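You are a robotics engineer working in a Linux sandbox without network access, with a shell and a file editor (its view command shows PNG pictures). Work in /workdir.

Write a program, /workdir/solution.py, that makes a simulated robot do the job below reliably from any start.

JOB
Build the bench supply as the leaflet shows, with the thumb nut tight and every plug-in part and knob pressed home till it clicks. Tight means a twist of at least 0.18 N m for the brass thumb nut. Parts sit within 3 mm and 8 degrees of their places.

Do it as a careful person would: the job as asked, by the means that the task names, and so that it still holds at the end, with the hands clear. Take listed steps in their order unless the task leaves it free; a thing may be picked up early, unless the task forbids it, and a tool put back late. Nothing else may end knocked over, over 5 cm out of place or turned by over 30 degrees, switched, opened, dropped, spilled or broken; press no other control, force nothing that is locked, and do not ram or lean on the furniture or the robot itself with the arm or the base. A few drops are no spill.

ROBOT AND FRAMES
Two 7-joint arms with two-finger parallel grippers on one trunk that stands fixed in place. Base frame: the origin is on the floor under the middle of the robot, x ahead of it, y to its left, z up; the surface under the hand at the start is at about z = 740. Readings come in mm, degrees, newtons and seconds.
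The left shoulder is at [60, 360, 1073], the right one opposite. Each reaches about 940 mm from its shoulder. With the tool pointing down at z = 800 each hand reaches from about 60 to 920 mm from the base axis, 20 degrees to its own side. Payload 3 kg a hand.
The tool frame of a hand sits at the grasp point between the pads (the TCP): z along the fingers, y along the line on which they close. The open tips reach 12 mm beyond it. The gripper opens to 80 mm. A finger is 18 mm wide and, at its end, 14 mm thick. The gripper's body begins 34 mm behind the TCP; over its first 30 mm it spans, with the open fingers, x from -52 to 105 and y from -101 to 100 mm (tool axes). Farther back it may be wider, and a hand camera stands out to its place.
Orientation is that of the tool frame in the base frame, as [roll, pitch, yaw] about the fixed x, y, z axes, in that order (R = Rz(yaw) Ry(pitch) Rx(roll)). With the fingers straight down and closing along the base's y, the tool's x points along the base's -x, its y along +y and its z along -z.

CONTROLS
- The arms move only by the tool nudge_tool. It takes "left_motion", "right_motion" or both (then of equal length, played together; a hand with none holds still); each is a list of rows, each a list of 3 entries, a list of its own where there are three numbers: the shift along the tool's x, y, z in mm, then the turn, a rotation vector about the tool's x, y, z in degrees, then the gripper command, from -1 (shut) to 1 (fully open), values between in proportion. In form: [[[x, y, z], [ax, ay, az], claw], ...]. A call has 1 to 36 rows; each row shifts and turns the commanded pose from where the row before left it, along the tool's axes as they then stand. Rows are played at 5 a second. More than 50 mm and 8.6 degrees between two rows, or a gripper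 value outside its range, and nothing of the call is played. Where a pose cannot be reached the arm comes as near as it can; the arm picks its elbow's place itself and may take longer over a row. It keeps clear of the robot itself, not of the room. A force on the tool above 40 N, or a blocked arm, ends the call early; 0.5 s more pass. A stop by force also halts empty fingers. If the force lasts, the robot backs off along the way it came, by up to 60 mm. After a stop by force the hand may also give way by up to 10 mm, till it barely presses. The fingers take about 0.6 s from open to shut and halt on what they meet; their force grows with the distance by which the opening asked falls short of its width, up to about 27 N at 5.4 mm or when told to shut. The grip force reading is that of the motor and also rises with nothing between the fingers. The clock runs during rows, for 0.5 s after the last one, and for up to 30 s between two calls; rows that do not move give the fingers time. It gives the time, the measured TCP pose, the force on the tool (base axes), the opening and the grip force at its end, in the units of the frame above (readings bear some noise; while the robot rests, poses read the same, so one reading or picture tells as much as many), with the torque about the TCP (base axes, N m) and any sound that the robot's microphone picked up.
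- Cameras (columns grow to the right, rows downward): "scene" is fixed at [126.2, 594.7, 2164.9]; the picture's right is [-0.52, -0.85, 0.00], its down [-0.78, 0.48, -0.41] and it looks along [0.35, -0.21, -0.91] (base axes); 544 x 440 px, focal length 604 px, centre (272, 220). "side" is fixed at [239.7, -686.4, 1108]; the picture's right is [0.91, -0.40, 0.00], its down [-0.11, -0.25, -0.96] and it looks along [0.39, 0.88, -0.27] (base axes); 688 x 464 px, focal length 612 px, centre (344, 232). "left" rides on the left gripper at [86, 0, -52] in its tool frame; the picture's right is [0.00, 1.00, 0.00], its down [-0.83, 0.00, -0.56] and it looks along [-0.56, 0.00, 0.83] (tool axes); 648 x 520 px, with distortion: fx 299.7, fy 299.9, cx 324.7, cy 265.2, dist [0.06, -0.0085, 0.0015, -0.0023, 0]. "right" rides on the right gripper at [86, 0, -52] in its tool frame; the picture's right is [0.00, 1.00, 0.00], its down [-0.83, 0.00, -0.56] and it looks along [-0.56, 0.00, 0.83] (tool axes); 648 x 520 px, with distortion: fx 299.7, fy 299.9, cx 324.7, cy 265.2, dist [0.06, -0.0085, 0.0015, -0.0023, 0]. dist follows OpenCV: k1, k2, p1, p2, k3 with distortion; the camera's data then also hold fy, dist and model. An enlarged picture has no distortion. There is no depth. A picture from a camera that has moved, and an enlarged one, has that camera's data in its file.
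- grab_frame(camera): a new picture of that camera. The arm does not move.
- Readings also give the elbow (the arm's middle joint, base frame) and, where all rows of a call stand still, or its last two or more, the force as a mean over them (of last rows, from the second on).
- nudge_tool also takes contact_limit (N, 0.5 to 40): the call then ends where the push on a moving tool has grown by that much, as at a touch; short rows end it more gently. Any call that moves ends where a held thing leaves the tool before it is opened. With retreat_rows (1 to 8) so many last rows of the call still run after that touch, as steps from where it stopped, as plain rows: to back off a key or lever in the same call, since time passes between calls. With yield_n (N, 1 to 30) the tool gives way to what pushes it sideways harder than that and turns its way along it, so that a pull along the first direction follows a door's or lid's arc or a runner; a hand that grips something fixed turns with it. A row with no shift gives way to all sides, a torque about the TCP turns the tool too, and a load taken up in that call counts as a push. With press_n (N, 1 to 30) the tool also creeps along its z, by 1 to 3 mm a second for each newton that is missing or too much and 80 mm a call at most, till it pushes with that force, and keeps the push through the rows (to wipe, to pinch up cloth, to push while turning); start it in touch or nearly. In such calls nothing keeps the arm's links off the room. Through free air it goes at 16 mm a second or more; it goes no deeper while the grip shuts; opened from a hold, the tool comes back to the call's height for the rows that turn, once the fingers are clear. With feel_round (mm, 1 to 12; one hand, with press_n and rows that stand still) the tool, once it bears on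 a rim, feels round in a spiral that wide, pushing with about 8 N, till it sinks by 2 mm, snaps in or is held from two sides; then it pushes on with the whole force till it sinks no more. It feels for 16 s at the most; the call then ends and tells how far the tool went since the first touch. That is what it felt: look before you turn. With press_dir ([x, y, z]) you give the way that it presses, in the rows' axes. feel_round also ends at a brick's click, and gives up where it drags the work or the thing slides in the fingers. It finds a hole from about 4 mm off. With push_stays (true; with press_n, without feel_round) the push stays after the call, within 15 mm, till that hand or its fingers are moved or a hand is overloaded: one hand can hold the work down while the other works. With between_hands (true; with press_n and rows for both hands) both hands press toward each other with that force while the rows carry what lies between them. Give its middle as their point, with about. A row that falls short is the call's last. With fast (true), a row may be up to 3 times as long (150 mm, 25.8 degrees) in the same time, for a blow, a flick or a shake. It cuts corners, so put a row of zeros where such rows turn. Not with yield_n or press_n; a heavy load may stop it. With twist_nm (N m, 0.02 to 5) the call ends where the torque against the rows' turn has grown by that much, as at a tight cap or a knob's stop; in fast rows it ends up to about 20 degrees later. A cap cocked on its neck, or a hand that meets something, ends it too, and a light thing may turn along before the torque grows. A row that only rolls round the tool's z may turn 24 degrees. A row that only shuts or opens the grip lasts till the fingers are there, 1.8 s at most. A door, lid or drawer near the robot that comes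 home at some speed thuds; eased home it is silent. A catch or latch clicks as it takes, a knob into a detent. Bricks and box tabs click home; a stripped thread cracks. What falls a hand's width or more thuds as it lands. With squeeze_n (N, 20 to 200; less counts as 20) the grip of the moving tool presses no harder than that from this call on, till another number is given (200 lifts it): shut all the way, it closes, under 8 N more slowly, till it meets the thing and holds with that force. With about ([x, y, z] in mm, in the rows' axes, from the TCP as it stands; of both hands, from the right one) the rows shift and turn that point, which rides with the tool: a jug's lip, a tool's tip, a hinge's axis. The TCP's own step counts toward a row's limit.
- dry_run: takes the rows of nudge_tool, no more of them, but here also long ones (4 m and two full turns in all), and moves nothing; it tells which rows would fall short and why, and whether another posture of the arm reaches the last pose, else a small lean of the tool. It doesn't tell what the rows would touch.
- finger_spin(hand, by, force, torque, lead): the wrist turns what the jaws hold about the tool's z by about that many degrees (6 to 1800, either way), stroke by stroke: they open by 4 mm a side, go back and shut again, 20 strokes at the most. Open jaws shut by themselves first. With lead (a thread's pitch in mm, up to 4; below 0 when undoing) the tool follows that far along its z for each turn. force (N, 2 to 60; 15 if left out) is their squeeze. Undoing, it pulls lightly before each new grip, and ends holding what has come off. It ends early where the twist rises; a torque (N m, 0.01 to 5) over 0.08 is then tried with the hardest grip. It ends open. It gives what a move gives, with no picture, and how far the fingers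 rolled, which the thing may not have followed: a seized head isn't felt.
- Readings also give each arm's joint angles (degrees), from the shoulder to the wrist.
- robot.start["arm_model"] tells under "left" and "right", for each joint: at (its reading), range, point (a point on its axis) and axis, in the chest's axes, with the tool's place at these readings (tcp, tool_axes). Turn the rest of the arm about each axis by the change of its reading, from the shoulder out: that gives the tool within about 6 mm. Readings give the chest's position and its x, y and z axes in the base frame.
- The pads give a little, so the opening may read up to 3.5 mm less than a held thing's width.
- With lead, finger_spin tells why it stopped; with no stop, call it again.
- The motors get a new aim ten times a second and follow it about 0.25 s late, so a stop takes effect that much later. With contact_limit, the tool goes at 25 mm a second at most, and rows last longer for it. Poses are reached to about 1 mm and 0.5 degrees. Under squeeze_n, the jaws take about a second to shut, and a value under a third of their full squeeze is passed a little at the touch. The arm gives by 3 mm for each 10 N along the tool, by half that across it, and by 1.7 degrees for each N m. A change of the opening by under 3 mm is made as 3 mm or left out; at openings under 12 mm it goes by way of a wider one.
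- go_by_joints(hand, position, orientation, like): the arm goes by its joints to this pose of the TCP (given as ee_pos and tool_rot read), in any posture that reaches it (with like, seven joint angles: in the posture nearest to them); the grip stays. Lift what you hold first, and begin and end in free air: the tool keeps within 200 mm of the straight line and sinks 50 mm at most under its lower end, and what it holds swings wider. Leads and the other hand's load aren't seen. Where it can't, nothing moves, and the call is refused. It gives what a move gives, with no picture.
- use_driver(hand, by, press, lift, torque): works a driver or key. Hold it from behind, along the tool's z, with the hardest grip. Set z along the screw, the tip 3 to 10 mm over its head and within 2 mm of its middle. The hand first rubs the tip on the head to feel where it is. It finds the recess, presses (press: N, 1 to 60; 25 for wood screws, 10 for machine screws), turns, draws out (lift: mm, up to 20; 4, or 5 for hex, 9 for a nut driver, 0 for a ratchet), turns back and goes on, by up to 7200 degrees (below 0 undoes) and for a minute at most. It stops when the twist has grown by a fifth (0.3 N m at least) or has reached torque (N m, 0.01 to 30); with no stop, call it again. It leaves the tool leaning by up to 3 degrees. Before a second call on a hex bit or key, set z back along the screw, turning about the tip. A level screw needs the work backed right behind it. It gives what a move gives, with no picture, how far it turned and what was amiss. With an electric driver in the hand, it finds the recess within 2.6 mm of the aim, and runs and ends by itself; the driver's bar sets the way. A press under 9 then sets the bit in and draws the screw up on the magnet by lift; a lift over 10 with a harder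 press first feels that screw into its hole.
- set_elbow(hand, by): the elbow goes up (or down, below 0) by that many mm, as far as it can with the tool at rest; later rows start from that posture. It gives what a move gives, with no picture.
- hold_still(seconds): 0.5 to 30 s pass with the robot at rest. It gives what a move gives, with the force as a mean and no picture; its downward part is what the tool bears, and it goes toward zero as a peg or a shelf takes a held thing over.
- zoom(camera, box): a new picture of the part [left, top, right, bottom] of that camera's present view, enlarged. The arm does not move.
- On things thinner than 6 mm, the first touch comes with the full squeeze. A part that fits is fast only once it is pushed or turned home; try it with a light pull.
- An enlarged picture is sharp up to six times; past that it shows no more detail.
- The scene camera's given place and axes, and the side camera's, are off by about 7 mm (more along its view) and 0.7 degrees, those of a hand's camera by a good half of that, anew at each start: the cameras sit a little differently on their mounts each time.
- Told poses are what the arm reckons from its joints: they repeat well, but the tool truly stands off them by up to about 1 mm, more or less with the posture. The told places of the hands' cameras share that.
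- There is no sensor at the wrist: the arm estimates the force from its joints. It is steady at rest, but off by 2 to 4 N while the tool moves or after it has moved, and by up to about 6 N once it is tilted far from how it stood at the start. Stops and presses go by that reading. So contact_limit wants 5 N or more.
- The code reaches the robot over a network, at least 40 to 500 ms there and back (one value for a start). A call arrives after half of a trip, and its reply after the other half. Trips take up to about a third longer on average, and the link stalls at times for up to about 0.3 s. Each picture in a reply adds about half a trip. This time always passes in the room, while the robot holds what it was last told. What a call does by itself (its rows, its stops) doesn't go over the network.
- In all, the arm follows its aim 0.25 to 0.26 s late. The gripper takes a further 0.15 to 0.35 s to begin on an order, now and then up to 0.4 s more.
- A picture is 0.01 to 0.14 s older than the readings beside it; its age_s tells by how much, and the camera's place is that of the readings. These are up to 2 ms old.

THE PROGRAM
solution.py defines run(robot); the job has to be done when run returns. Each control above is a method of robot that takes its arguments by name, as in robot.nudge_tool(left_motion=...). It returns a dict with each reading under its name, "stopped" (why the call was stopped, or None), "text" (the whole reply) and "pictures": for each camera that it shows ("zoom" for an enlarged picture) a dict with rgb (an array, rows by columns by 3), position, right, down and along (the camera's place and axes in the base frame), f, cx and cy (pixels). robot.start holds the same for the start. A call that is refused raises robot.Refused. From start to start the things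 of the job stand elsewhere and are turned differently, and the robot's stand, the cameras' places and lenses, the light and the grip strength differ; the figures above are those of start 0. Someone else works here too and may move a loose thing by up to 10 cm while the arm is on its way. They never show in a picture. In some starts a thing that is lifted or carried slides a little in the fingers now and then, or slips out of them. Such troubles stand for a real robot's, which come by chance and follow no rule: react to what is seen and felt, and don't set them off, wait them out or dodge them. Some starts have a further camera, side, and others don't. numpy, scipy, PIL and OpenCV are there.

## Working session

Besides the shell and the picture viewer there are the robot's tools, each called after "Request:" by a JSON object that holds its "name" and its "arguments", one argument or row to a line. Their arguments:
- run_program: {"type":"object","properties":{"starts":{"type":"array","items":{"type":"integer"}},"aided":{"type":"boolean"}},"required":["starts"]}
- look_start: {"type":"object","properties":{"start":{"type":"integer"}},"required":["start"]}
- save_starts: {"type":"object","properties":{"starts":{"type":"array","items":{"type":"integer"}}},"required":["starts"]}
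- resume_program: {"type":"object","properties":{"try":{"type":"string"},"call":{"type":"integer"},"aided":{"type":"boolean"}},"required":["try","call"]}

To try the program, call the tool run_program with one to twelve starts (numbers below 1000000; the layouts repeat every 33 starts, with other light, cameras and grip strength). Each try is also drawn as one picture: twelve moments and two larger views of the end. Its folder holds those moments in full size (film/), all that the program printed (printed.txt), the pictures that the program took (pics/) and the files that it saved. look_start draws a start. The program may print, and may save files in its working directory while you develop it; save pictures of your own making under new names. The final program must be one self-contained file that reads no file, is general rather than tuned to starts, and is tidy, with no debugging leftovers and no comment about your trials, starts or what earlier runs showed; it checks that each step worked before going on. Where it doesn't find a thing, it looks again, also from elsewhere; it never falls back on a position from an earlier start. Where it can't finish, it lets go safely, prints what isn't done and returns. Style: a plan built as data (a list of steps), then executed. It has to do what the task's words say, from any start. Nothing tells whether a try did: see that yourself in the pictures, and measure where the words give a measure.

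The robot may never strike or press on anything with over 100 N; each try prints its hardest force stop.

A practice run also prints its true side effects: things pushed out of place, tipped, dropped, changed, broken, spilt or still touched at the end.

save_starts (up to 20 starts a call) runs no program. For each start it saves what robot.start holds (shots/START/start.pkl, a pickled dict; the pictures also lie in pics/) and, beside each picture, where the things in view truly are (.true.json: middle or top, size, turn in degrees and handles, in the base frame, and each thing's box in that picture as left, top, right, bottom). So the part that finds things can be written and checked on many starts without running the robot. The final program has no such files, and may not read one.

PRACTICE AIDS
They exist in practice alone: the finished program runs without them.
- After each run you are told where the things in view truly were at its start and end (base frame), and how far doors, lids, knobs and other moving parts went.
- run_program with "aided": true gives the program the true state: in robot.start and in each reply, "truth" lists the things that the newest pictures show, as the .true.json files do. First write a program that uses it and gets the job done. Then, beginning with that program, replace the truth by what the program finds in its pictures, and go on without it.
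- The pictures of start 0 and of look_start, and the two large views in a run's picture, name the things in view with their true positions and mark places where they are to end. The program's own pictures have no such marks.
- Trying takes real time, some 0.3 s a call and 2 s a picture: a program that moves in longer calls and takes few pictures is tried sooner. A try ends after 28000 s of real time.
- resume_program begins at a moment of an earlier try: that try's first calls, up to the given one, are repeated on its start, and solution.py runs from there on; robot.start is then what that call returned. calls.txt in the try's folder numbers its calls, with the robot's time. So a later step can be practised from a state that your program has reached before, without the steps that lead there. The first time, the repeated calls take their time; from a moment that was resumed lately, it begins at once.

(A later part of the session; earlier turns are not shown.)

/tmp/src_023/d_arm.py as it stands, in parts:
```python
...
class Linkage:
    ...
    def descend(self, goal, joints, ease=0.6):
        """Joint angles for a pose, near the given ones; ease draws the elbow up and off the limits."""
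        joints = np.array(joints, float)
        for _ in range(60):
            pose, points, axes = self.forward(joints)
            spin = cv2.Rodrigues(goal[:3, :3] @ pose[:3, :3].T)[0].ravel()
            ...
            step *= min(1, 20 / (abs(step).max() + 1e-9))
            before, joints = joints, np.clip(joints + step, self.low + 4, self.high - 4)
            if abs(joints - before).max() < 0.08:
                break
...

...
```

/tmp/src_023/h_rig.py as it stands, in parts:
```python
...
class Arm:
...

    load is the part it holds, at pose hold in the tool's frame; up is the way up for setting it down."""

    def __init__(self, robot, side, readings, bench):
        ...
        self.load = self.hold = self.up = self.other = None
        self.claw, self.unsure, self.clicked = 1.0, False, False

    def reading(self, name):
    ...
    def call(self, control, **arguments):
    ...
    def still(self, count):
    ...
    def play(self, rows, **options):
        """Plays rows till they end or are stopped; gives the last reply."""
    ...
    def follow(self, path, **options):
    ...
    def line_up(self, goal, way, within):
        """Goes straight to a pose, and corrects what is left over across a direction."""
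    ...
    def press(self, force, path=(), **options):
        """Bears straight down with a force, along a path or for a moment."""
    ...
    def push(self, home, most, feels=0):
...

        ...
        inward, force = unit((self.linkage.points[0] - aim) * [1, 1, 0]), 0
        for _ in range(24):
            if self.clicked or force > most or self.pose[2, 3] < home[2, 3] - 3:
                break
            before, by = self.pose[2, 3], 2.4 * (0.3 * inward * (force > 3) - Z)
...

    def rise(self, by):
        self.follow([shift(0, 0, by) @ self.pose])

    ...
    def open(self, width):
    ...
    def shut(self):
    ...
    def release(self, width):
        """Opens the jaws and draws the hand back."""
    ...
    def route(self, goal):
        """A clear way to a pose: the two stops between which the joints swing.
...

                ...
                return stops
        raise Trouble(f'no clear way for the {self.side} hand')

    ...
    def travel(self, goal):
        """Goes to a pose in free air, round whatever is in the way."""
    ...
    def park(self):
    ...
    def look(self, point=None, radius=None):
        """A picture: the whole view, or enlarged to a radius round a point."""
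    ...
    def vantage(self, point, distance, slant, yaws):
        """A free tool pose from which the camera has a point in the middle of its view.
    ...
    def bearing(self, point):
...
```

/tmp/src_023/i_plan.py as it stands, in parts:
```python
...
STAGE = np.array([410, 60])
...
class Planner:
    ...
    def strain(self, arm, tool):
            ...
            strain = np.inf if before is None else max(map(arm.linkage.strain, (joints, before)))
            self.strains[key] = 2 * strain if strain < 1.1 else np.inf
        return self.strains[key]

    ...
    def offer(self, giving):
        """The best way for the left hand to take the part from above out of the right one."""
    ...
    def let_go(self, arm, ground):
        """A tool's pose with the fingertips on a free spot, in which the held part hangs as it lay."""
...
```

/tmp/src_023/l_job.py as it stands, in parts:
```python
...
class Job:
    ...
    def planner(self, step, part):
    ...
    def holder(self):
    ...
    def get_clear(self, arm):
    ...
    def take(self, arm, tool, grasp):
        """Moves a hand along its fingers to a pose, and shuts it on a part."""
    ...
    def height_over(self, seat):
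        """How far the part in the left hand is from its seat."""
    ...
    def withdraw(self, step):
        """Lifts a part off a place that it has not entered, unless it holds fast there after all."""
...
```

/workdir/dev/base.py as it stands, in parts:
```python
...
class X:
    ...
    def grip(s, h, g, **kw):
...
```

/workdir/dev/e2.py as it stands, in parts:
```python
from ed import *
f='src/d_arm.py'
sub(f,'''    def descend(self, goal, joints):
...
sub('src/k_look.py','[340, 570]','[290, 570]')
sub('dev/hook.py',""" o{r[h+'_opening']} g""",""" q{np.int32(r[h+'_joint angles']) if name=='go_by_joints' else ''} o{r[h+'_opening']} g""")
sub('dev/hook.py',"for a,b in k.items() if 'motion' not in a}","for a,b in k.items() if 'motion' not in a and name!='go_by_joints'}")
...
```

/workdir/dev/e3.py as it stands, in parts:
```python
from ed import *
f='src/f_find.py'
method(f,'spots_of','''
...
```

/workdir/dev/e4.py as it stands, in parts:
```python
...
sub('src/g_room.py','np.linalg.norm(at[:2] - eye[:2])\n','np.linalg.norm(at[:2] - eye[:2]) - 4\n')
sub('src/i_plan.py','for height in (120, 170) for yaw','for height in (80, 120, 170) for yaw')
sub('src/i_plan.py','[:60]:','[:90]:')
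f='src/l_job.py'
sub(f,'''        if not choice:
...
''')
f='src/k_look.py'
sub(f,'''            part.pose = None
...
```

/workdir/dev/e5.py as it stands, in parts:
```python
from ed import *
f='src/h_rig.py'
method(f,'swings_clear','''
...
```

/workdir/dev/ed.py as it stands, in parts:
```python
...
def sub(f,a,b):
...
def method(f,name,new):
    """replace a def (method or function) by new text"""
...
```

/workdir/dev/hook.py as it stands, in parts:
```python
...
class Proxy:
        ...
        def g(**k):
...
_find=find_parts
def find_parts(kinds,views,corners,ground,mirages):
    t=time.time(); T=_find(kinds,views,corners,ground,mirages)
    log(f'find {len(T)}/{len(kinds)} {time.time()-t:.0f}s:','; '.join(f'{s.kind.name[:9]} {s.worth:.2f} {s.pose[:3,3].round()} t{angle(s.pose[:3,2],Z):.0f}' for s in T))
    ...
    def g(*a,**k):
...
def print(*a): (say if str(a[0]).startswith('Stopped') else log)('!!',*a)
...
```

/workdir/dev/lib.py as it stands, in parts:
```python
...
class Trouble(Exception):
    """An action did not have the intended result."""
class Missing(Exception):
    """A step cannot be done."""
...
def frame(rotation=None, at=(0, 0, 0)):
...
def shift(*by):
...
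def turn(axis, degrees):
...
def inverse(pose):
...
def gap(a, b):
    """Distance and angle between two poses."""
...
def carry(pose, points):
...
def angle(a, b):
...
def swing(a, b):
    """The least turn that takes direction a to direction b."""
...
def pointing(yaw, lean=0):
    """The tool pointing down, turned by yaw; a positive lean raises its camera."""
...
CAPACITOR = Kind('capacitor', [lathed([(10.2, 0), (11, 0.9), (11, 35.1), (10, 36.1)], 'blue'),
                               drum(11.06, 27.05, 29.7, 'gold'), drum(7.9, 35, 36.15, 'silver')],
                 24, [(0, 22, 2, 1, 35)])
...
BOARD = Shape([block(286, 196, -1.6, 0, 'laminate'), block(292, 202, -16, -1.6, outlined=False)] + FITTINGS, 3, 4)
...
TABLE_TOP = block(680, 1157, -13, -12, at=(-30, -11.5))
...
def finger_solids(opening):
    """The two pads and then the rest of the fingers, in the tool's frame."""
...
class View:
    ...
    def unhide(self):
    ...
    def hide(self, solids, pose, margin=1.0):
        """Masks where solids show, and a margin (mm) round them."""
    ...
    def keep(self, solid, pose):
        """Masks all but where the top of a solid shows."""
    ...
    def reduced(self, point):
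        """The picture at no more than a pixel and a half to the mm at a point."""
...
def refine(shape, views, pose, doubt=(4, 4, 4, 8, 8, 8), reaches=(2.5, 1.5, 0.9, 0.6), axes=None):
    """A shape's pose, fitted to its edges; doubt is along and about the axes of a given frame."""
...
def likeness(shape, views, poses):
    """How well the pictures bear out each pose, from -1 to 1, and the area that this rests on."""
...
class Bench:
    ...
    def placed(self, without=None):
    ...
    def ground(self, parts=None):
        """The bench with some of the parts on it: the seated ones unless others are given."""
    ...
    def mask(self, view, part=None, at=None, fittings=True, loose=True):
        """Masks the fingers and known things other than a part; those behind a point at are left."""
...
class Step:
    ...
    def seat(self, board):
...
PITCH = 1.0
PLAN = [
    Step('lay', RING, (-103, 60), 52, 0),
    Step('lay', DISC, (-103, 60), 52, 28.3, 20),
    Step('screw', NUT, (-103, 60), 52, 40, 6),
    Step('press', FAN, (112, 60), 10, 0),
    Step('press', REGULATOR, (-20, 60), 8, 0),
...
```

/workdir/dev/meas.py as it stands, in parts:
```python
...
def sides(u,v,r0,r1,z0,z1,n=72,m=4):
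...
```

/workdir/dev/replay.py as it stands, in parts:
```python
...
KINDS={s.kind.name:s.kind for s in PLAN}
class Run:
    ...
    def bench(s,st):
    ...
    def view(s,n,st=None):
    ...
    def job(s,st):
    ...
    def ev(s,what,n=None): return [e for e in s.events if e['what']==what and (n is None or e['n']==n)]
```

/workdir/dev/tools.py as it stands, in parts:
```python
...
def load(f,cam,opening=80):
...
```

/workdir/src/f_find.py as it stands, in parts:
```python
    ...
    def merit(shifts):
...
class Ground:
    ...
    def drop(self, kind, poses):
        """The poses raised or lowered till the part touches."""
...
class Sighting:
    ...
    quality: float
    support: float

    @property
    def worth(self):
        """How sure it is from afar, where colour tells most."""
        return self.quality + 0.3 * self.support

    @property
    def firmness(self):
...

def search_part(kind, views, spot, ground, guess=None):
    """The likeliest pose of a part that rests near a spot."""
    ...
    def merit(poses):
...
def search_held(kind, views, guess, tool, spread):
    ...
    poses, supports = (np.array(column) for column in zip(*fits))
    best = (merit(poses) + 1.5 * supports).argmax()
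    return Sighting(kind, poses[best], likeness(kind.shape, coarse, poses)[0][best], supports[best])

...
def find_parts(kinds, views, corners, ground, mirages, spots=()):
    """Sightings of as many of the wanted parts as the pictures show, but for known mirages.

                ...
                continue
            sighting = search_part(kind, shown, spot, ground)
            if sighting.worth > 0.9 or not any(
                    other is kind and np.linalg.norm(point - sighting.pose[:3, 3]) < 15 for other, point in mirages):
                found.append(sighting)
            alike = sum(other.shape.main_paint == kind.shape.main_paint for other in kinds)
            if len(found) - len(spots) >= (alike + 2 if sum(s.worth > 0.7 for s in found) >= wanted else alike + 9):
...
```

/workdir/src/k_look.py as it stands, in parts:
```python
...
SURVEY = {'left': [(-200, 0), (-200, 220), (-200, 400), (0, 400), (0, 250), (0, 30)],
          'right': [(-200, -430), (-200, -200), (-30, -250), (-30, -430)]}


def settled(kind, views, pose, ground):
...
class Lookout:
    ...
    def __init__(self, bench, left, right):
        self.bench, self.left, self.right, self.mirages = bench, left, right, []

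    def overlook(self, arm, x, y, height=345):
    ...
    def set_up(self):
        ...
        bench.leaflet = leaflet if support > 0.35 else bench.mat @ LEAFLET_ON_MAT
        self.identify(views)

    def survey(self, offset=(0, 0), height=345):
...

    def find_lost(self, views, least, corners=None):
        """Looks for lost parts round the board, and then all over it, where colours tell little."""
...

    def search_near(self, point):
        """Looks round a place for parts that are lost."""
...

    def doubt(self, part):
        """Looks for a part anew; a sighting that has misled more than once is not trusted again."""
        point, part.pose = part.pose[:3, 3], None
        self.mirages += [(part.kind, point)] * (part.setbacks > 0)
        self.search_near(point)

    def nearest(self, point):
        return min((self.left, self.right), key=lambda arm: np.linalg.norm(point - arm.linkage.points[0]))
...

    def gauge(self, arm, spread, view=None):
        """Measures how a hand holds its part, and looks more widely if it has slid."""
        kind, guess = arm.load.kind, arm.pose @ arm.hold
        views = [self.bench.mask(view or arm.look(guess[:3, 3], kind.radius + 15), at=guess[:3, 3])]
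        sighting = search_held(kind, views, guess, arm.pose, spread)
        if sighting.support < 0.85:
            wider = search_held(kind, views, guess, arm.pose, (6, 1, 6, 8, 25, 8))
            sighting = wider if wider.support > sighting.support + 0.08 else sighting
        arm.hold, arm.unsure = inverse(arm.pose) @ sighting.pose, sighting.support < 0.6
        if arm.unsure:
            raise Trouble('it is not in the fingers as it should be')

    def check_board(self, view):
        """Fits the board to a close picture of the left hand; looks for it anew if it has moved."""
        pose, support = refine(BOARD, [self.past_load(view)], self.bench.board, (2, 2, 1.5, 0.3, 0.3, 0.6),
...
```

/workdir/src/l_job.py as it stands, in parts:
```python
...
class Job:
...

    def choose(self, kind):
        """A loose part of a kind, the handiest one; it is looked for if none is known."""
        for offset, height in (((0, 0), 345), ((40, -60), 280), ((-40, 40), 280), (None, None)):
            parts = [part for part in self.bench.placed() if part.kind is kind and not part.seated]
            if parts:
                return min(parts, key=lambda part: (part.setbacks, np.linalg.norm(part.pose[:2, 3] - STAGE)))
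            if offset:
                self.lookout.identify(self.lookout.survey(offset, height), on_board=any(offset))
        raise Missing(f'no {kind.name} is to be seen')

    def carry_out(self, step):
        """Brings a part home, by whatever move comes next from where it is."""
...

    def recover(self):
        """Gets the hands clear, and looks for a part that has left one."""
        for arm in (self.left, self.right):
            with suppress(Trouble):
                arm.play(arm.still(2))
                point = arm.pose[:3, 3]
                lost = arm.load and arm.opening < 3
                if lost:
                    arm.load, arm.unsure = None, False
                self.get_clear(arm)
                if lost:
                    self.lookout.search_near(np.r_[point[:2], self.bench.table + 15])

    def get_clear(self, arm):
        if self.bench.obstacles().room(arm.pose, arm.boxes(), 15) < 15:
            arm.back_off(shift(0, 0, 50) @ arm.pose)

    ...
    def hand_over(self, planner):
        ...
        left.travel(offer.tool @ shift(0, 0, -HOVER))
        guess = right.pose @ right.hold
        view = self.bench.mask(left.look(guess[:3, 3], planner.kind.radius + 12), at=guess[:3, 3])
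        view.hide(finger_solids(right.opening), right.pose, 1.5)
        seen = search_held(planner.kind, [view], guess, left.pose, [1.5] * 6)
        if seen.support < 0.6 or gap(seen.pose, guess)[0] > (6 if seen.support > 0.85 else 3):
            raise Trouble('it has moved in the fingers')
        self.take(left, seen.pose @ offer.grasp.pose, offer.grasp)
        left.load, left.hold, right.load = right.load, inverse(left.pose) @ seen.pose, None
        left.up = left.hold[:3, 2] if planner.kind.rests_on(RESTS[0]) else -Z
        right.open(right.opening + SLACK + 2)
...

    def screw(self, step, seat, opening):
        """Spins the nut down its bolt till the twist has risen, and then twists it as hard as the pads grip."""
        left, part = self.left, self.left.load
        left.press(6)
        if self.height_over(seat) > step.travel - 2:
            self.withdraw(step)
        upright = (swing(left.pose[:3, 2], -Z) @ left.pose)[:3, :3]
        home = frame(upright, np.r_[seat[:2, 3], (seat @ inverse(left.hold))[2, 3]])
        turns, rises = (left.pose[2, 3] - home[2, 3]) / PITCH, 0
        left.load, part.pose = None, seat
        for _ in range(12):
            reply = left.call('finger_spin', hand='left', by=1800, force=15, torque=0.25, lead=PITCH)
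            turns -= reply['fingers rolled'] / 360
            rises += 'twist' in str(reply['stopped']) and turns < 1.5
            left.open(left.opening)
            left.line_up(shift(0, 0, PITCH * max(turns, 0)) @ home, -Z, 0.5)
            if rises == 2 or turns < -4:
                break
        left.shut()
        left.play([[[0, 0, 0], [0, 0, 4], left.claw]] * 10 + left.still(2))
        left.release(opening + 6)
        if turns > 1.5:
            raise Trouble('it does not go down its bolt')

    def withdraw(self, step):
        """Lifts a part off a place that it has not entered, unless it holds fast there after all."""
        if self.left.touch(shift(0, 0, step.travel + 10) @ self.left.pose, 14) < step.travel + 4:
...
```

View /workdir/pics/a.png

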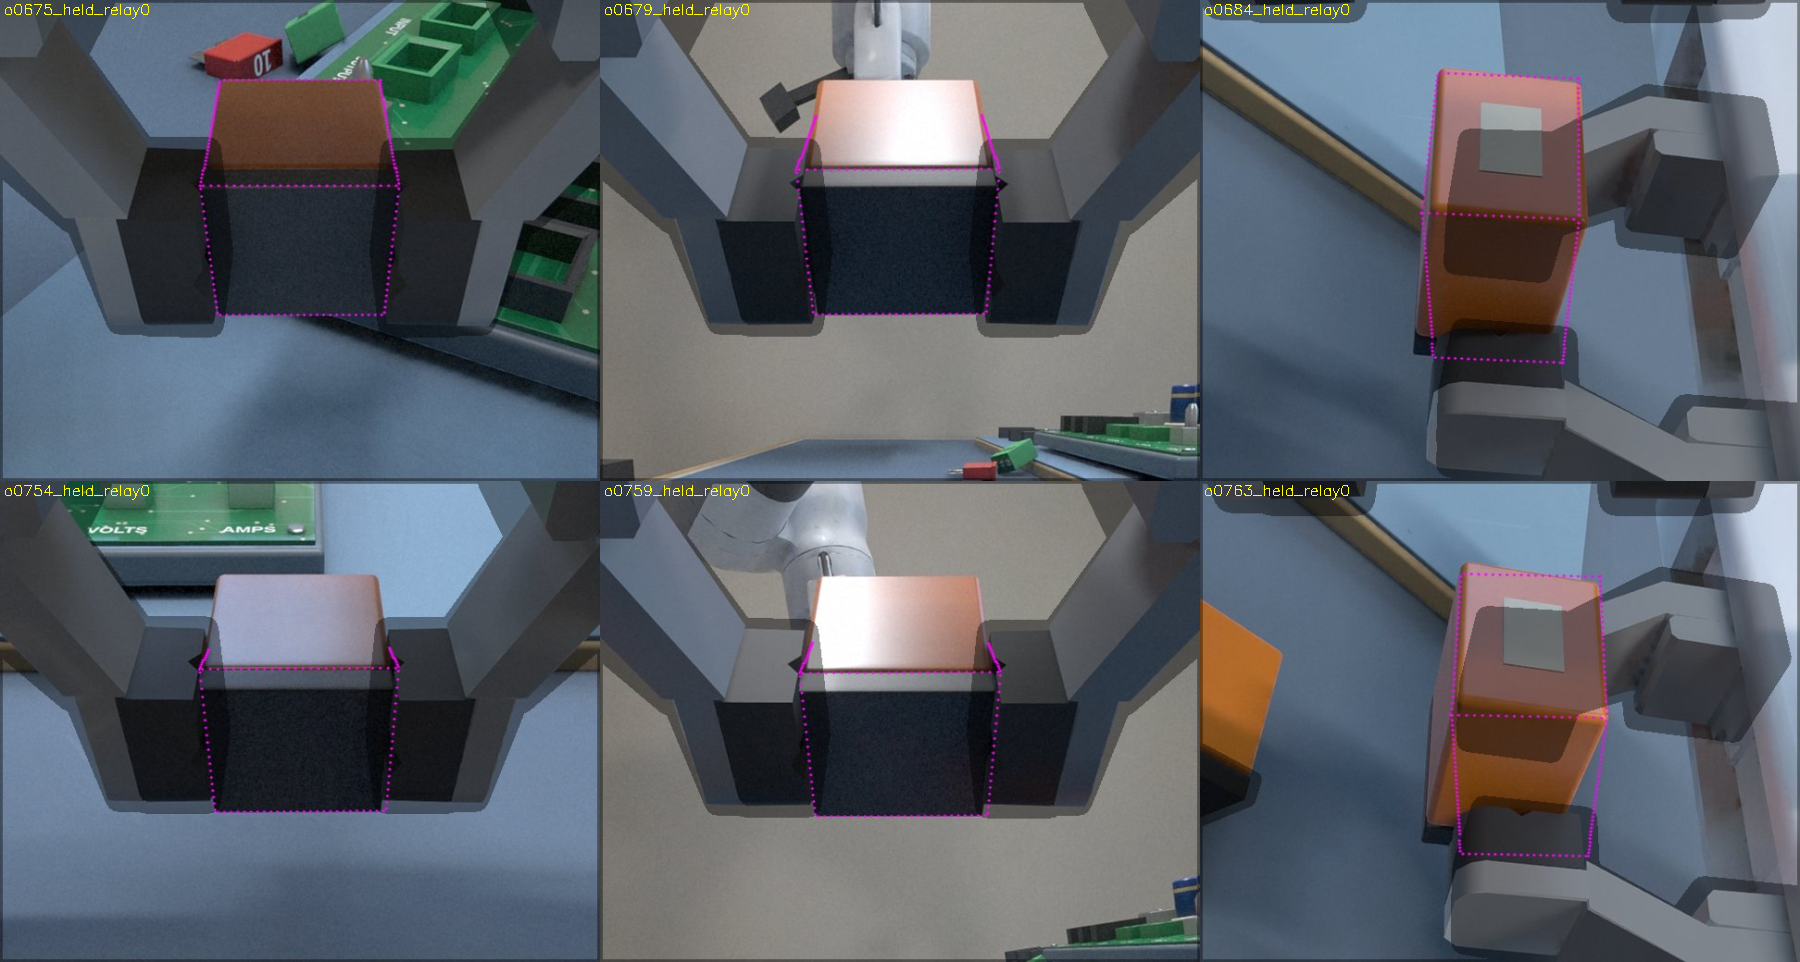

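```bash
cd /workdir/dev && cat > h10.py <<'EOF'
from replay import *
NAME={'ring transformer':'ring transformer','clamp disc':'clamp disc','brass thumb nut':'thumb nut','finned regulator':'regulator','fan cassette':'fan','blue capacitor':'capacitor','square rectifier':'rectifier','orange relay':'relay','red blade fuse':'red fuse','blue blade fuse':'blue fuse'}
tot=0
for d in sorted(glob.glob('/workdir/runs/02[13]*')):
    r=Run(d.split('/')[-1]+'/')
    for e in r.ev('held'):
        tot+=1; k=KINDS[e['kind']]; g,p=e['guess'],e['pose']
        dp=gap(g,p)[0]; da=angle(g[:3,2],p[:3,2]) if k.round else gap(g,p)[1]
        if dp<1.5 and da<3: continue
        b=r.bench(e['state']); v=r.view(e['views'][0],e['state']); b.mask(v,at=g[:3,3])
        own=np.allclose(v.tool,e['tool']) and v.info['opening']
        if list(e['spread'])==[1.5]*6: v.hide(finger_solids(v.info['other_opening']),v.info['other'],1.5)
        sp=np.array(e['spread'],float)
        q,s=refine(k.shape,[v],g,sp/2,(1.5,1,.7,.5),e['tool']); s2=refine(k.shape,[v],p,sp/20,(.5,),e['tool'])[1]
        if gap(q,p)[0]<1 and (angle(q[:3,2],p[:3,2]) if k.round else gap(q,p)[1])<2.5: continue
        if s<0.8: continue
        T=[t for t in v.info['truth'] if NAME.get(t['name'])==k.name]; tr=''
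        if T:
            t=min(T,key=lambda t:np.linalg.norm(p[:3,3]-t['centre']))
            tr=f"guessfit e{np.linalg.norm(q[:3,3]-t['centre']):.1f} t{angle(q[:3,2],Z)-t['tilt']:.0f} | chosen e{np.linalg.norm(p[:3,3]-t['centre']):.1f} t{angle(p[:3,2],Z)-t['tilt']:.0f}"
        print(d[-10:],e['n'],k.name,v.info['side'][0],f'apart {gap(q,p)[0]:.1f} {gap(q,p)[1]:.0f} s {s:.2f} vs {s2:.2f}',tr,flush=True)
print(tot)
EOF
python3 h10.py
```

```text
21_start11 519 capacitor r apart 1.8 3 s 0.94 vs 0.96 guessfit e1.1 t0 | chosen e2.5 t3
21_start12 74 ring transformer l apart 1.5 1 s 0.93 vs 0.93 guessfit e1.1 t0 | chosen e0.5 t1
21_start13 68 ring transformer l apart 1.8 2 s 0.84 vs 0.90 guessfit e1.3 t0 | chosen e1.4 t2
21_start13 89 ring transformer l apart 2.4 2 s 0.87 vs 0.91 guessfit e2.5 t-1 | chosen e1.3 t-0
21_start13 178 fan r apart 1.6 1 s 0.96 vs 0.96 guessfit e0.5 t-0 | chosen e2.0 t1
21_start13 501 capacitor r apart 1.4 2 s 0.98 vs 0.94 guessfit e0.6 t-0 | chosen e2.0 t2
21_start14 720 relay r apart 0.4 3 s 0.85 vs 0.96 guessfit e1.4 t1 | chosen e1.6 t1
21_start14 737 relay l apart 0.3 3 s 0.94 vs 0.99 guessfit e0.9 t-0 | chosen e1.2 t0
21_start17 518 capacitor l apart 1.5 3 s 0.97 vs 0.99 guessfit e0.8 t0 | chosen e1.9 t3
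021_start5 364 capacitor r apart 1.6 2 s 0.99 vs 0.96 guessfit e0.6 t-0 | chosen e1.9 t2
021_start5 430 capacitor r apart 1.8 2 s 0.96 vs 0.96 guessfit e0.9 t0 | chosen e2.6 t2
021_start5 507 capacitor r apart 1.8 3 s 0.96 vs 0.95 guessfit e1.0 t0 | chosen e2.2 t3
021_start9 70 ring transformer l apart 1.8 2 s 0.96 vs 0.97 guessfit e1.9 t1 | chosen e3.3 t3
021_start9 377 capacitor l apart 1.6 2 s 0.90 vs 0.96 guessfit e0.7 t-1 | chosen e1.6 t1
021_start9 500 capacitor r apart 2.0 3 s 0.97 vs 0.98 guessfit e0.2 t0 | chosen e2.1 t3
021_start9 637 relay l apart 1.5 1 s 0.80 vs 0.98 guessfit e1.2 t-2 | chosen e1.1 t-1
021_start9 698 relay r apart 1.3 5 s 0.97 vs 1.00 guessfit e0.7 t0 | chosen e1.3 t-2
23_start12 670 relay l apart 1.0 0 s 0.96 vs 0.97 guessfit e1.0 t0 | chosen e1.1 t0
23_start13 68 ring transformer l apart 2.2 2 s 0.86 vs 0.90 guessfit e1.5 t0 | chosen e1.7 t2
23_start19 636 relay r apart 1.1 3 s 0.98 vs 0.97 guessfit e2.5 t-0 | chosen e1.8 t-3
23_start19 642 relay r apart 0.5 3 s 0.98 vs 0.99 guessfit e1.1 t-4 | chosen e1.2 t-2
23_start19 647 relay l apart 1.1 0 s 0.84 vs 1.00 guessfit e1.3 t-2 | chosen e1.8 t-2
23_start19 659 relay l apart 1.9 3 s 0.94 vs 1.00 guessfit e3.2 t-3 | chosen e1.4 t0
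23_start21 76 ring transformer l apart 1.0 4 s 0.92 vs 0.96 guessfit e0.7 t1 | chosen e0.8 t5
23_start21 679 relay r apart 2.2 9 s 0.99 vs 0.98 guessfit e1.0 t0 | chosen e2.4 t9
23_start21 754 relay r apart 2.0 13 s 0.96 vs 1.00 guessfit e1.3 t-0 | chosen e1.7 t13
1549
```

```bash
cd /workdir && cat > /tmp/e.py <<'EOF'
import sys; sys.path.insert(0,'dev')
from ed import *
f='src/f_find.py'
sub(f,"    best = (merit(poses) + 1.5 * supports).argmax()\n","    best = 0 if supports[0] > 0.95 else (merit(poses) + 1.5 * supports).argmax()\n")
f='src/k_look.py'
method(f,'identify','''
    def identify(self, views, least=0.0, around=None, spots=None):
        """Looks through pictures for the parts whose places are not known, everywhere or round a point.

        The board is left out, unless there is a list of spots on it that are to be tried as well."""
        bench = self.bench
        corners = (bench.mat[:2, 3] + [[-370, -590], [290, 570]]) if around is None else around[:2] + [[-170], [170]]
        lost = [part for part in bench.parts if part.pose is None and part not in (self.left.load, self.right.load)]
        for view in views:
            bench.mask(view).keep(TABLE_TOP, bench.mat)
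            view.hide(BOARD.solids[:2] * (spots is None), bench.board)
        kinds = [part.kind for part in lost]
        for sighting in find_parts(kinds, views, corners, bench.ground(), self.mirages, spots or []):
            if sighting.worth > least:
                next(part for part in lost if part.kind is sighting.kind and part.pose is None).pose = sighting.pose
''')
method(f,'find_lost','''
    def search_all(self):
        """Looks for lost parts all over the bench, or closely all over the board; in another way each time."""
        offset, height, least = next(self.sweeps)
        if offset:
            return self.identify(self.survey(offset, height), least)
        spots = [(x, y, 12) for x in range(-135, 136, 18) for y in range(-90, 91, 18)]
        self.search_near(self.bench.board[:3, 3], least, list(carry(self.bench.board, spots)))
''')
method(f,'search_near','''
    def search_near(self, point, least=0.6, spots=()):
        """Looks round a place for parts that are lost."""
        arm = self.nearest(point)
        arm.other.park()
        views = []
        for aside in (-35, 35):
            pose = arm.vantage(point, 290, 15, arm.bearing(point) + np.array([aside, 0, -aside]))
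            if pose is not None:
                arm.travel(pose)
                views.append(arm.look(point, 190))
        self.identify(views, 0.75, point)
        self.identify(views, least, point, spots)
''')
sub(f,'''        self.bench, self.left, self.right, self.mirages = bench, left, right, []
''','''        self.bench, self.left, self.right = bench, left, right
        self.mirages, self.sweeps = [], itertools.cycle(SWEEPS)
''')
sub(f,'''(-30, -430)]}
''','''(-30, -430)]}
SWEEPS = [((-90, 30), 320, 0.6), (None, None, 0.5), ((40, -60), 280, 0.5), ((-60, -30), 260, 0.4)]
''')
method(f,'gauge','''
    def gauge(self, arm, spread, view=None):
        """Measures how a hand holds its part, and looks more widely if it has slid."""
        kind, guess = arm.load.kind, arm.pose @ arm.hold
        view = self.bench.mask(view or arm.look(guess[:3, 3], kind.radius + 15), at=guess[:3, 3])
        view.hide(finger_solids(arm.opening), arm.pose, 1.5)
        sighting = search_held(kind, [view], guess, arm.pose, spread)
        if sighting.support < 0.85:
            wider = search_held(kind, [view], guess, arm.pose, (6, 1.5, 6, 8, 25, 8))
            sighting = wider if wider.support > sighting.support + 0.08 else sighting
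        arm.hold, arm.unsure = inverse(arm.pose) @ sighting.pose, sighting.support < 0.6
        if arm.unsure:
            raise Trouble('it is not in the fingers as it should be')
''')
f='src/l_job.py'
method(f,'choose','''
    def choose(self, kind):
        """A loose part of a kind, the handiest one; it is looked for if none is known."""
        for searches in itertools.count():
            parts = [part for part in self.bench.placed() if part.kind is kind and not part.seated]
            if parts:
                return min(parts, key=lambda part: (part.setbacks, np.linalg.norm(part.pose[:2, 3] - STAGE)))
            if searches == len(SWEEPS):
                raise Missing(f'no {kind.name} is to be seen')
            self.lookout.search_all()
''')
sub(f,'''        for _ in range(24):
            arm, part = self.holder(), None
''','''        self.left.barred, self.right.barred = [], []
        for _ in range(30):
            arm, part = self.holder(), None
''')
method(f,'recover','''
    def recover(self):
        """Gets the hands clear, and looks for a part that has left one: right below, if that is the board."""
        for arm in (self.left, self.right):
            with suppress(Trouble):
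                arm.play(arm.still(2))
                lost = arm.opening < 3 and arm.load
                if lost:
                    pose = self.bench.ground().drop(lost.kind, np.array([arm.pose @ arm.hold]))[0]
                    arm.load, arm.unsure = None, False
                self.get_clear(arm)
                if lost and (abs(carry(inverse(self.bench.board), pose[:3, 3])[:2]) < BOARD.size[:2] / 2).all():
                    lost.pose = pose
                elif lost:
                    self.lookout.search_near(pose[:3, 3])
''')
sub(f,'''        guess = right.pose @ right.hold
        view = self.bench.mask(left.look(guess[:3, 3], planner.kind.radius + 12), at=guess[:3, 3])
        view.hide(finger_solids(right.opening), right.pose, 1.5)
        seen = search_held(planner.kind, [view], guess, left.pose, [1.5] * 6)
        if seen.support < 0.6 or gap(seen.pose, guess)[0] > (6 if seen.support > 0.85 else 3):
            raise Trouble('it has moved in the fingers')
        self.take(left, seen.pose @ offer.grasp.pose, offer.grasp)
        left.load, left.hold, right.load = right.load, inverse(left.pose) @ seen.pose, None
''','''        guess = right.pose @ right.hold
        self.lookout.gauge(right, [1.5] * 6, left.look(guess[:3, 3], planner.kind.radius + 12))
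        seen = right.pose @ right.hold
        if max(gap(seen, guess)) > 6:
            raise Trouble('it has moved in the fingers')
        self.take(left, seen @ offer.grasp.pose, offer.grasp)
        left.load, left.hold, right.load = right.load, inverse(left.pose) @ seen, None
''')
method(f,'screw','''
    def screw(self, step, seat, opening):
        """Spins the nut down its bolt till the twist has risen, and then twists it as hard as the pads grip."""
        left, part = self.left, self.left.load
        left.press(6)
        if self.height_over(seat) > step.travel - 2:
            self.withdraw(step)
        home = np.r_[seat[:2, 3], (seat @ inverse(left.hold))[2, 3]]
        turns, rises = (left.pose[2, 3] - home[2]) / PITCH, 0
        left.load, part.pose = None, seat
        for _ in range(12):
            reply = left.call('finger_spin', hand='left', by=1800, force=15, torque=0.25, lead=PITCH)
            turns -= reply['fingers rolled'] / 360
            rises += 'twist' in str(reply['stopped']) and turns < 1.5
            left.open(left.opening)
            left.unwind()
            upright = (swing(left.pose[:3, 2], -Z) @ left.pose)[:3, :3]
            left.line_up(frame(upright, home + PITCH * max(turns, 0) * Z), -Z, 0.5)
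            if rises == 2 or turns < -4:
                break
        left.shut()
        left.play([[[0, 0, 0], [0, 0, 4], left.claw]] * 10 + left.still(2))
        left.release(opening + 6)
        if turns > 1.5:
            raise Trouble('it does not go down its bolt')
''')
f='src/h_rig.py'
sub(f,'''    def rise(self, by):
''','''    def unwind(self):
        """Rolls the hand about its fingers till the wrist can turn a good way to both sides."""
        linkage = self.linkage
        by = (linkage.high[6] - 130 - self.reading('joint angles')[6]) * (linkage.axes[6] @ linkage.tool[:3, 2])
        self.follow([self.pose @ turn(Z, by * share) for share in (0.25, 0.5, 0.75, 1)])

    def rise(self, by):
''')
sub(f,'''        raise Trouble(f'no clear way for the {self.side} hand')''','''        self.barred.append(goal)
        raise Trouble(f'no clear way for the {self.side} hand')''')
sub(f,"self.claw, self.unsure, self.clicked = 1.0, False, False","self.claw, self.unsure, self.clicked, self.barred = 1.0, False, False, []")
sub(f,'''up is the way up for setting it down."""''','''up is the way up for setting it down.
    barred are poses to which no way was found."""''')
f='src/i_plan.py'
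sub(f,'''            self.strains[key] = 2 * strain if strain < 1.1 else np.inf
''','''            barred = any(np.less(gap(tool, goal), (90, 10)).all() for goal in arm.barred)
            self.strains[key] = 2 * strain if strain < 1.1 and not barred else np.inf
''')
f='src/d_arm.py'
sub(f,'''        joints = np.array(joints, float)
        for _ in range(60):''','''        joints = np.array(joints, float)
        low, high = np.minimum(self.low + 4, joints), np.maximum(self.high - 4, joints)
        for _ in range(60):''')
sub(f,"np.clip(joints + step, self.low + 4, self.high - 4)","np.clip(joints + step, low, high)")
f='dev/hook.py'
sub(f,"def find_parts(kinds,views,corners,ground,mirages):\n    t=time.time(); T=_find(kinds,views,corners,ground,mirages)","def find_parts(kinds,views,corners,ground,mirages,spots=()):\n    t=time.time(); T=_find(kinds,views,corners,ground,mirages,spots)")
EOF
python3 /tmp/e.py; python3 build.py; cd dev; cat > t.py <<'EOF'
from replay import *
r=Run('023_start8/'); st=r.states[107]; j=r.job(st); a=j.left; L=a.linkage
print(L.axes[6]@L.tool[:3,2], j.right.linkage.axes[6]@j.right.linkage.tool[:3,2], j.right.linkage.low,j.right.linkage.high)
step=PLAN[1]; a.up=st['arms'][0]['up']
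for k in range(4):
    pl=j.planner(step,a.load); tool=pl.let_go(a,j.bench.ground()); g=shift(0,0,1.5*a.load.kind.radius+20)@tool
    try: print([ (s.length,s.joints.round()) for s in a.route(g)]); break
    except Trouble as t: print(t)
r=Run('023_start16/'); st=r.states[185]; j=r.job(st); a=j.left
print([ (s.length,s.joints.round()) for s in a.route(shift(380,570,990)@pointing(0))])
EOF
python3 t.py
```

```text
-0.9999999987490853 0.9999999999990065 [-164.  -99. -164.    6. -164.  -33. -209.] [164.  99. 164. 174. 164. 179. 119.]
no clear way for the left hand
no clear way for the left hand
[(30, array([-21.,  56.,   6.,  74.,   1.,  31., -18.])), (30, array([  40.,    4.,   -1.,  156.,   67.,   17., -115.]))]
[(30, array([ -64.,   85.,   91.,  107.,  -84.,   89., -209.])), (105, array([-29., -37.,   5., 154.,   4.,  63., -26.]))]
```

```bash
cd /workdir && ls runs/021_start13 | grep -v '^o0' | head; grep -E '==|!!|find|part cap|held' runs/021_start13/log.txt | awk '{n=substr($1,2)+0} (n>=655 && n<=700)' | cut -c1-170; sed -n '/^\[68[0-9]\]/p' runs/021_start13/log.txt | cut -c1-200 | head -20
```

```text
calls.txt
dev.pkl
film
film.png
final0.jpg
final70.jpg
log.txt
pics
printed.txt
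solution.py
[660] held capacitor 0.58/1.00 moved [ 0.5  0.1 -0.3  0.  -0.1 -0. ] err[-0.4 -0.   0.6] tilt 45.1/45 0.1s
[660] == fit capacitor real 1557s
[663] held capacitor 0.61/0.99 moved [-0.2 -0.   0.3 -0.1  0.2  0.1] err[-0.3 -0.1 -0.6] tilt 0.3/0 0.1s
[665] held capacitor 0.53/0.99 moved [ 0.  -0.1  0.   0.2  0.1 -0. ] err[-0.6 -0.2 -0.1] tilt 0.1/0 0.1s
[670]    nudge_tool left n5 {'press_n': 12, 'press_dir': [0.0, -0.0, 1.0], 'feel_round': 2.5} t1327 p[615.2 145.  802.2] r[-179.2   -0.2  132.1] F[-0.6 -0.8 -1.6] q o22.0
[673]    nudge_tool left n5 {'press_n': 12, 'press_dir': [-0.0, 0.01, 1.0], 'feel_round': 2.5} t1336 p[614.4 144.8 801.3] r[178.8   0.6 132.8] F[-0.9 -0.4 -0.7] q o22.0 g
[677] held capacitor 0.46/0.95 moved [-1.1  0.   0.3  0.1 -0.9 -0. ] err[-1.9 -0.3 -0.1] tilt 1.8/1 0.1s
[686] !! capacitor: it does not click
[686] == recover capacitor real 1639s
[688] == pick capacitor real 1639s
[690] part capacitor 0.63/0.81 at [617.3 146.9 794.6] moved [ 9.1 66. ] err[3.3 0.9 5.6] tilt 22.3/1
[694] find 0/1 0s: 
[694] find 0/1 1s: 
[694] !! capacitor: the capacitor is not where it was seen
[694] == recover capacitor real 1647s
[680]    nudge_tool left n3  t1344 p[613.1 144.  846.3] r[178.8   0.6 132.8] F[-1.5 -0.6 -2. ] q o0.0 g29.9  
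[681]    nudge_tool left n2  t1345 p[614.6 144.7 831.4] r[178.8   0.6 132.8] F[-0.3 -0.3 -0.6] q o0.0 g29.1  
[682]    nudge_tool left n11 {'contact_limit': 7} t1348 p[615.5 144.6 820.1] r[178.8   0.6 132.8] F[-1.4 -1.4 -1.3] q o0.0 g29.4 stopped in row 11 (left hand): the force on the tool changed by as much
[683]    nudge_tool left n3  t1349 p[615.5 144.6 820. ] r[178.9   0.6 132.8] F[-2.9 -0.8  2.8] q o0.0 g29.7  
[684]    nudge_tool left n3  t1350 p[615.5 144.6 820. ] r[178.8   0.7 132.8] F[-2.7  0.   8.3] q o0.0 g29.6  
[685]    nudge_tool left n2  t1351 p[615.5 144.6 820.1] r[178.8   0.6 132.8] F[-1.3 -1.4 -1.3] q o0.0 g29.8  
[686]    nudge_tool left n2  t1352 p[615.3 144.7 864.5] r[178.8   0.7 132.8] F[-1.9 -0.1 -0.6] q o0.0 g29.1  
[686] !! capacitor: it does not click
[686] == recover capacitor real 1639s
[687]    nudge_tool left n2  t1353 p[615.3 144.8 864.6] r[178.8   0.6 132.8] F[-2.  -0.1 -0.5] q o0.0 g30.0  
[688]    nudge_tool right n2  t1354 p[ 380.1 -500.2  990.2] r[-180.     0.1 -180. ] F[ 0.7 -0.2 -0.6] q o28.7 g0.1  
[688] == pick capacitor real 1639s
[688] plan pick left top w22 lean0 c0.0 at [614.3 145.3 798.4] g[-0.   0.  12.2] 0.6s
[689]    go_by_joints left n0  t1357 p[619.3 146.  873.2] r[ 179.9   -9.6 -164.9] F[-0.5 -1.1 -0.9] q[ 19  27   0 109   6  51  30] o0.0 g28.9  
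```

```bash
cd /workdir && cat > /tmp/e.py <<'EOF'
import sys; sys.path.insert(0,'dev')
from ed import *
f='src/f_find.py'
sub(f,'''    support: float

    @property
    def worth(self):
        """How sure it is from afar, where colour tells most."""
        return self.quality + 0.3 * self.support
''','''    support: float
    misled: int = 0

    @property
    def worth(self):
        """How sure it is from afar, where colour tells most."""
        return self.quality + 0.3 * self.support - 0.2 * self.misled
''')
sub(f,'''            sighting = search_part(kind, shown, spot, ground)
            if sighting.worth > 0.9 or not any(
                    other is kind and np.linalg.norm(point - sighting.pose[:3, 3]) < 15 for other, point in mirages):
                found.append(sighting)
''','''            found.append(search_part(kind, shown, spot, ground))
            found[-1].misled = sum(other is kind and gap(pose, found[-1].pose)[0] < 15 for other, pose in mirages)
''')
sub(f,'as the pictures show, but for known mirages.','as the pictures show; mirages are those that have misled.')
f='src/k_look.py'
method(f,'doubt','''
    def doubt(self, part):
        """Looks for a part anew, with less trust in the sighting that has misled."""
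        pose, part.pose = part.pose, None
        self.mirages.append((part.kind, pose))
        self.search_near(pose[:3, 3])
''')
EOF
python3 /tmp/e.py; python3 build.py; cd dev; cat > t.py <<'EOF'
from replay import *
r=Run('021_start13/'); e=r.ev('part',690)[0]; j=r.job(e['state']); b=j.bench; g=e['guess']; k=CAPACITOR
part=min((p for p in b.placed() if p.kind is k),key=lambda p:gap(p.pose,g)[0])
v=b.mask(r.view(690,e['state']),part,g[:3,3]); G=b.ground()
print([t for t in v.info['truth'] if 'capac' in t['name'] and abs(t['centre'][1]-146)<9], g[:3,3], G.drop(k,np.array([g]))[0][:3,3])
p,s=refine(k.shape,[v],g,(3,3,2,5,5,5),(3,1.8,1.2,.8,.6)); print(p[:3,3],angle(p[:3,2],Z),s,likeness(k.shape,[v.reduced(g[:3,3])],np.array([p,e['pose']])))
s=search_part(k,[v],g[:3,3],G,g); print(s.pose[:3,3],s.quality,s.support)
EOF
python3 t.py; cd ..; rm -f pics/a.png; python3 dev/mont.py 3 600 1 runs/021_start13/o0690_part*.jpg runs/021_start13/o0694_find*.jpg
```

```text
[{'name': 'blue capacitor', 'centre': [614.0, 146.0, 789.0], 'size': [22.0, 22.0, 36.0], 'yaw': -60.0, 'tilt': 1, 'foot_top_z': [771.0, 808.0]}] [614.33 145.34 786.16] [614.33 145.34 793.19]
[613.39 145.17 788.47] 3.199215390491711 0.7732558139534884 (array([0.41, 0.63]), array([921.21, 629.48]))
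[617.27 146.92 794.61] 0.6291740096133689 0.8133802816901409
```

View /workdir/pics/a.png

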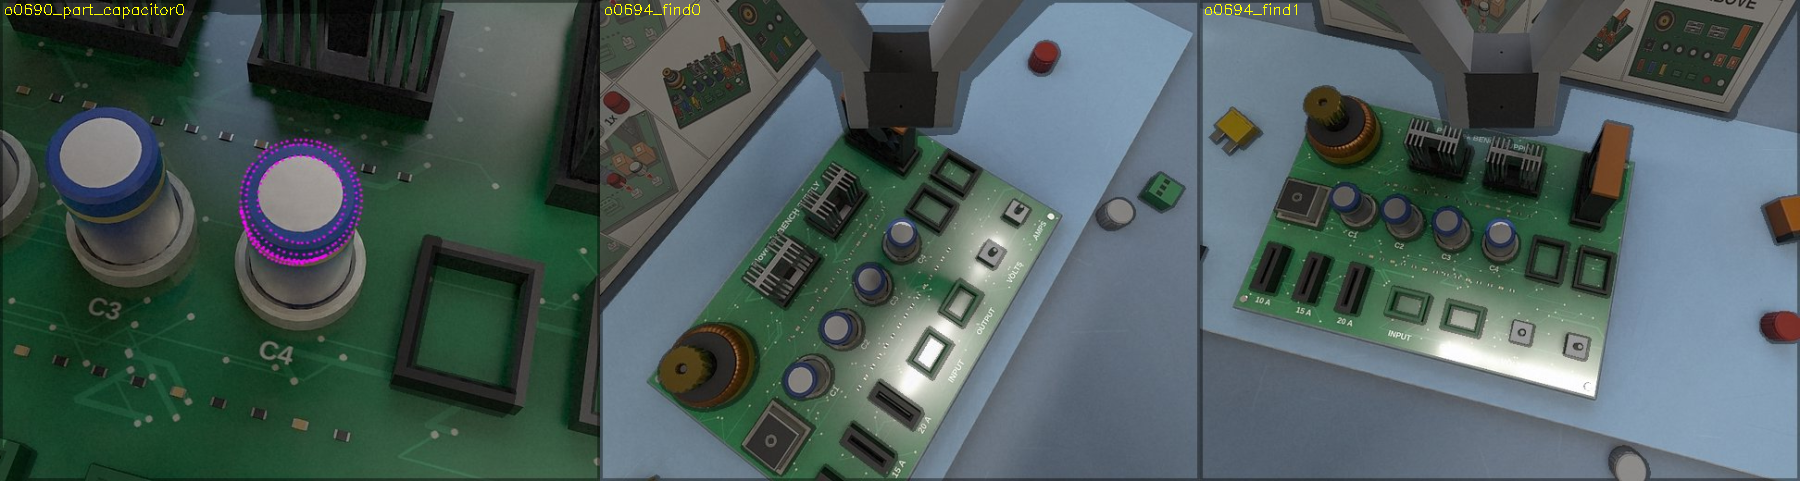

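```bash
cd /workdir && grep -h '\] home ' runs/02[13]*/log.txt | python3 -c "
import sys,re,collections,numpy as np
D=collections.defaultdict(list)
for l in sys.stdin:
    m=re.search(r'home (.*) (True|False) ([\d.]+)',l); D[m[1]].append(float(m[3]))
for k,v in D.items(): print(k,len(v),np.percentile(v,[0,10,50]).round(2))
"; cd dev; cat > t.py <<'EOF'
from replay import *
# constrained fit on the final views (occupied) and on calibration views (empty)
for name in ('023_start2/','023_start18/'):
    r=Run(name); e=r.ev('final')[0]; j=r.job(e['state']); b=j.bench
    first=[v['n'] for v in r.d['views']][5:7]
    for label,ns in (('full',e['views']),('empty',first)):
        out=[]
        for step,part in zip(PLAN,b.parts):
            seat=step.seat(b.board); ss=[]
            for n in ns:
                v=r.view(n,e['state']); v.unhide(); v.hide(finger_solids(v.opening),v.tool,1.5)
                ss.append(max(refine(step.kind.shape,[v],shift(0,0,z)@seat,(.7,.7,2,2,2,2),(2.5,1.5,1,.7))[1] for z in np.arange(0,step.travel+1,4)))
            out.append(f'{step.kind.name[:4]} {ss[0]:.2f} {ss[1]:.2f}')
        print(name,label,' | '.join(out))
EOF
python3 t.py
```

```text
ring transformer 22 [0.91 0.92 0.95]
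clamp disc 19 [0.84 0.86 0.89]
thumb nut 16 [0.6  0.68 0.75]
fan 15 [0.86 0.9  0.98]
regulator 29 [0.95 0.96 0.98]
rectifier 14 [0.84 0.86 0.96]
capacitor 53 [0.61 0.86 0.92]
relay 24 [0.83 0.92 0.98]
red fuse 11 [0.76 0.8  0.87]
blue fuse 11 [0.71 0.83 0.88]
yellow fuse 10 [0.77 0.83 0.9 ]
terminal 20 [0.94 0.96 0.98]
red knob 10 [0.84 0.85 0.93]
white knob 10 [0.7  0.73 0.87]
023_start2/ full ring 0.79 0.81 | clam 0.73 0.77 | thum 0.78 0.77 | fan 0.90 0.75 | regu 0.83 0.81 | regu 0.84 0.85 | rect 0.84 0.64 | capa 0.80 0.73 | capa 0.82 0.81 | capa 0.83 0.80 | capa 0.80 0.81 | rela 0.88 0.98 | rela 0.86 0.98 | red  0.80 0.65 | blue 0.84 0.69 | yell 0.91 0.76 | term 0.94 0.90 | term 0.94 0.90 | red  0.78 0.79 | whit 0.83 0.67
023_start2/ empty ring 0.38 0.37 | clam 0.28 0.23 | thum 0.21 0.00 | fan 0.31 0.36 | regu 0.26 0.36 | regu 0.35 0.44 | rect 0.56 0.57 | capa 0.47 0.53 | capa 0.38 0.51 | capa 0.38 0.57 | capa 0.44 0.41 | rela 0.38 0.61 | rela 0.53 0.65 | red  0.58 0.46 | blue 0.54 0.49 | yell 0.54 0.62 | term 0.57 0.45 | term 0.40 0.48 | red  0.45 0.50 | whit 0.36 0.46
023_start18/ full ring 0.85 0.83 | clam 0.76 0.79 | thum 0.77 0.83 | fan 0.91 0.84 | regu 0.81 0.80 | regu 0.85 0.89 | rect 0.87 0.70 | capa 0.86 0.80 | capa 0.85 0.84 | capa 0.82 0.84 | capa 0.85 0.78 | rela 0.90 0.99 | rela 0.88 0.96 | red  0.82 0.91 | blue 0.78 0.70 | yell 0.93 0.77 | term 0.94 0.93 | term 0.93 0.93 | red  0.82 0.78 | whit 0.85 0.77
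023_start18/ empty ring 0.34 0.52 | clam 0.31 0.00 | thum 0.35 0.00 | fan 0.35 0.39 | regu 0.33 0.38 | regu 0.31 0.49 | rect 0.55 0.41 | capa 0.39 0.53 | capa 0.40 0.51 | capa 0.39 0.55 | capa 0.46 0.43 | rela 0.40 0.76 | rela 0.52 0.68 | red  0.50 0.00 | blue 0.57 0.63 | yell 0.60 0.59 | term 0.55 0.50 | term 0.59 0.57 | red  0.44 0.58 | whit 0.40 0.51
```

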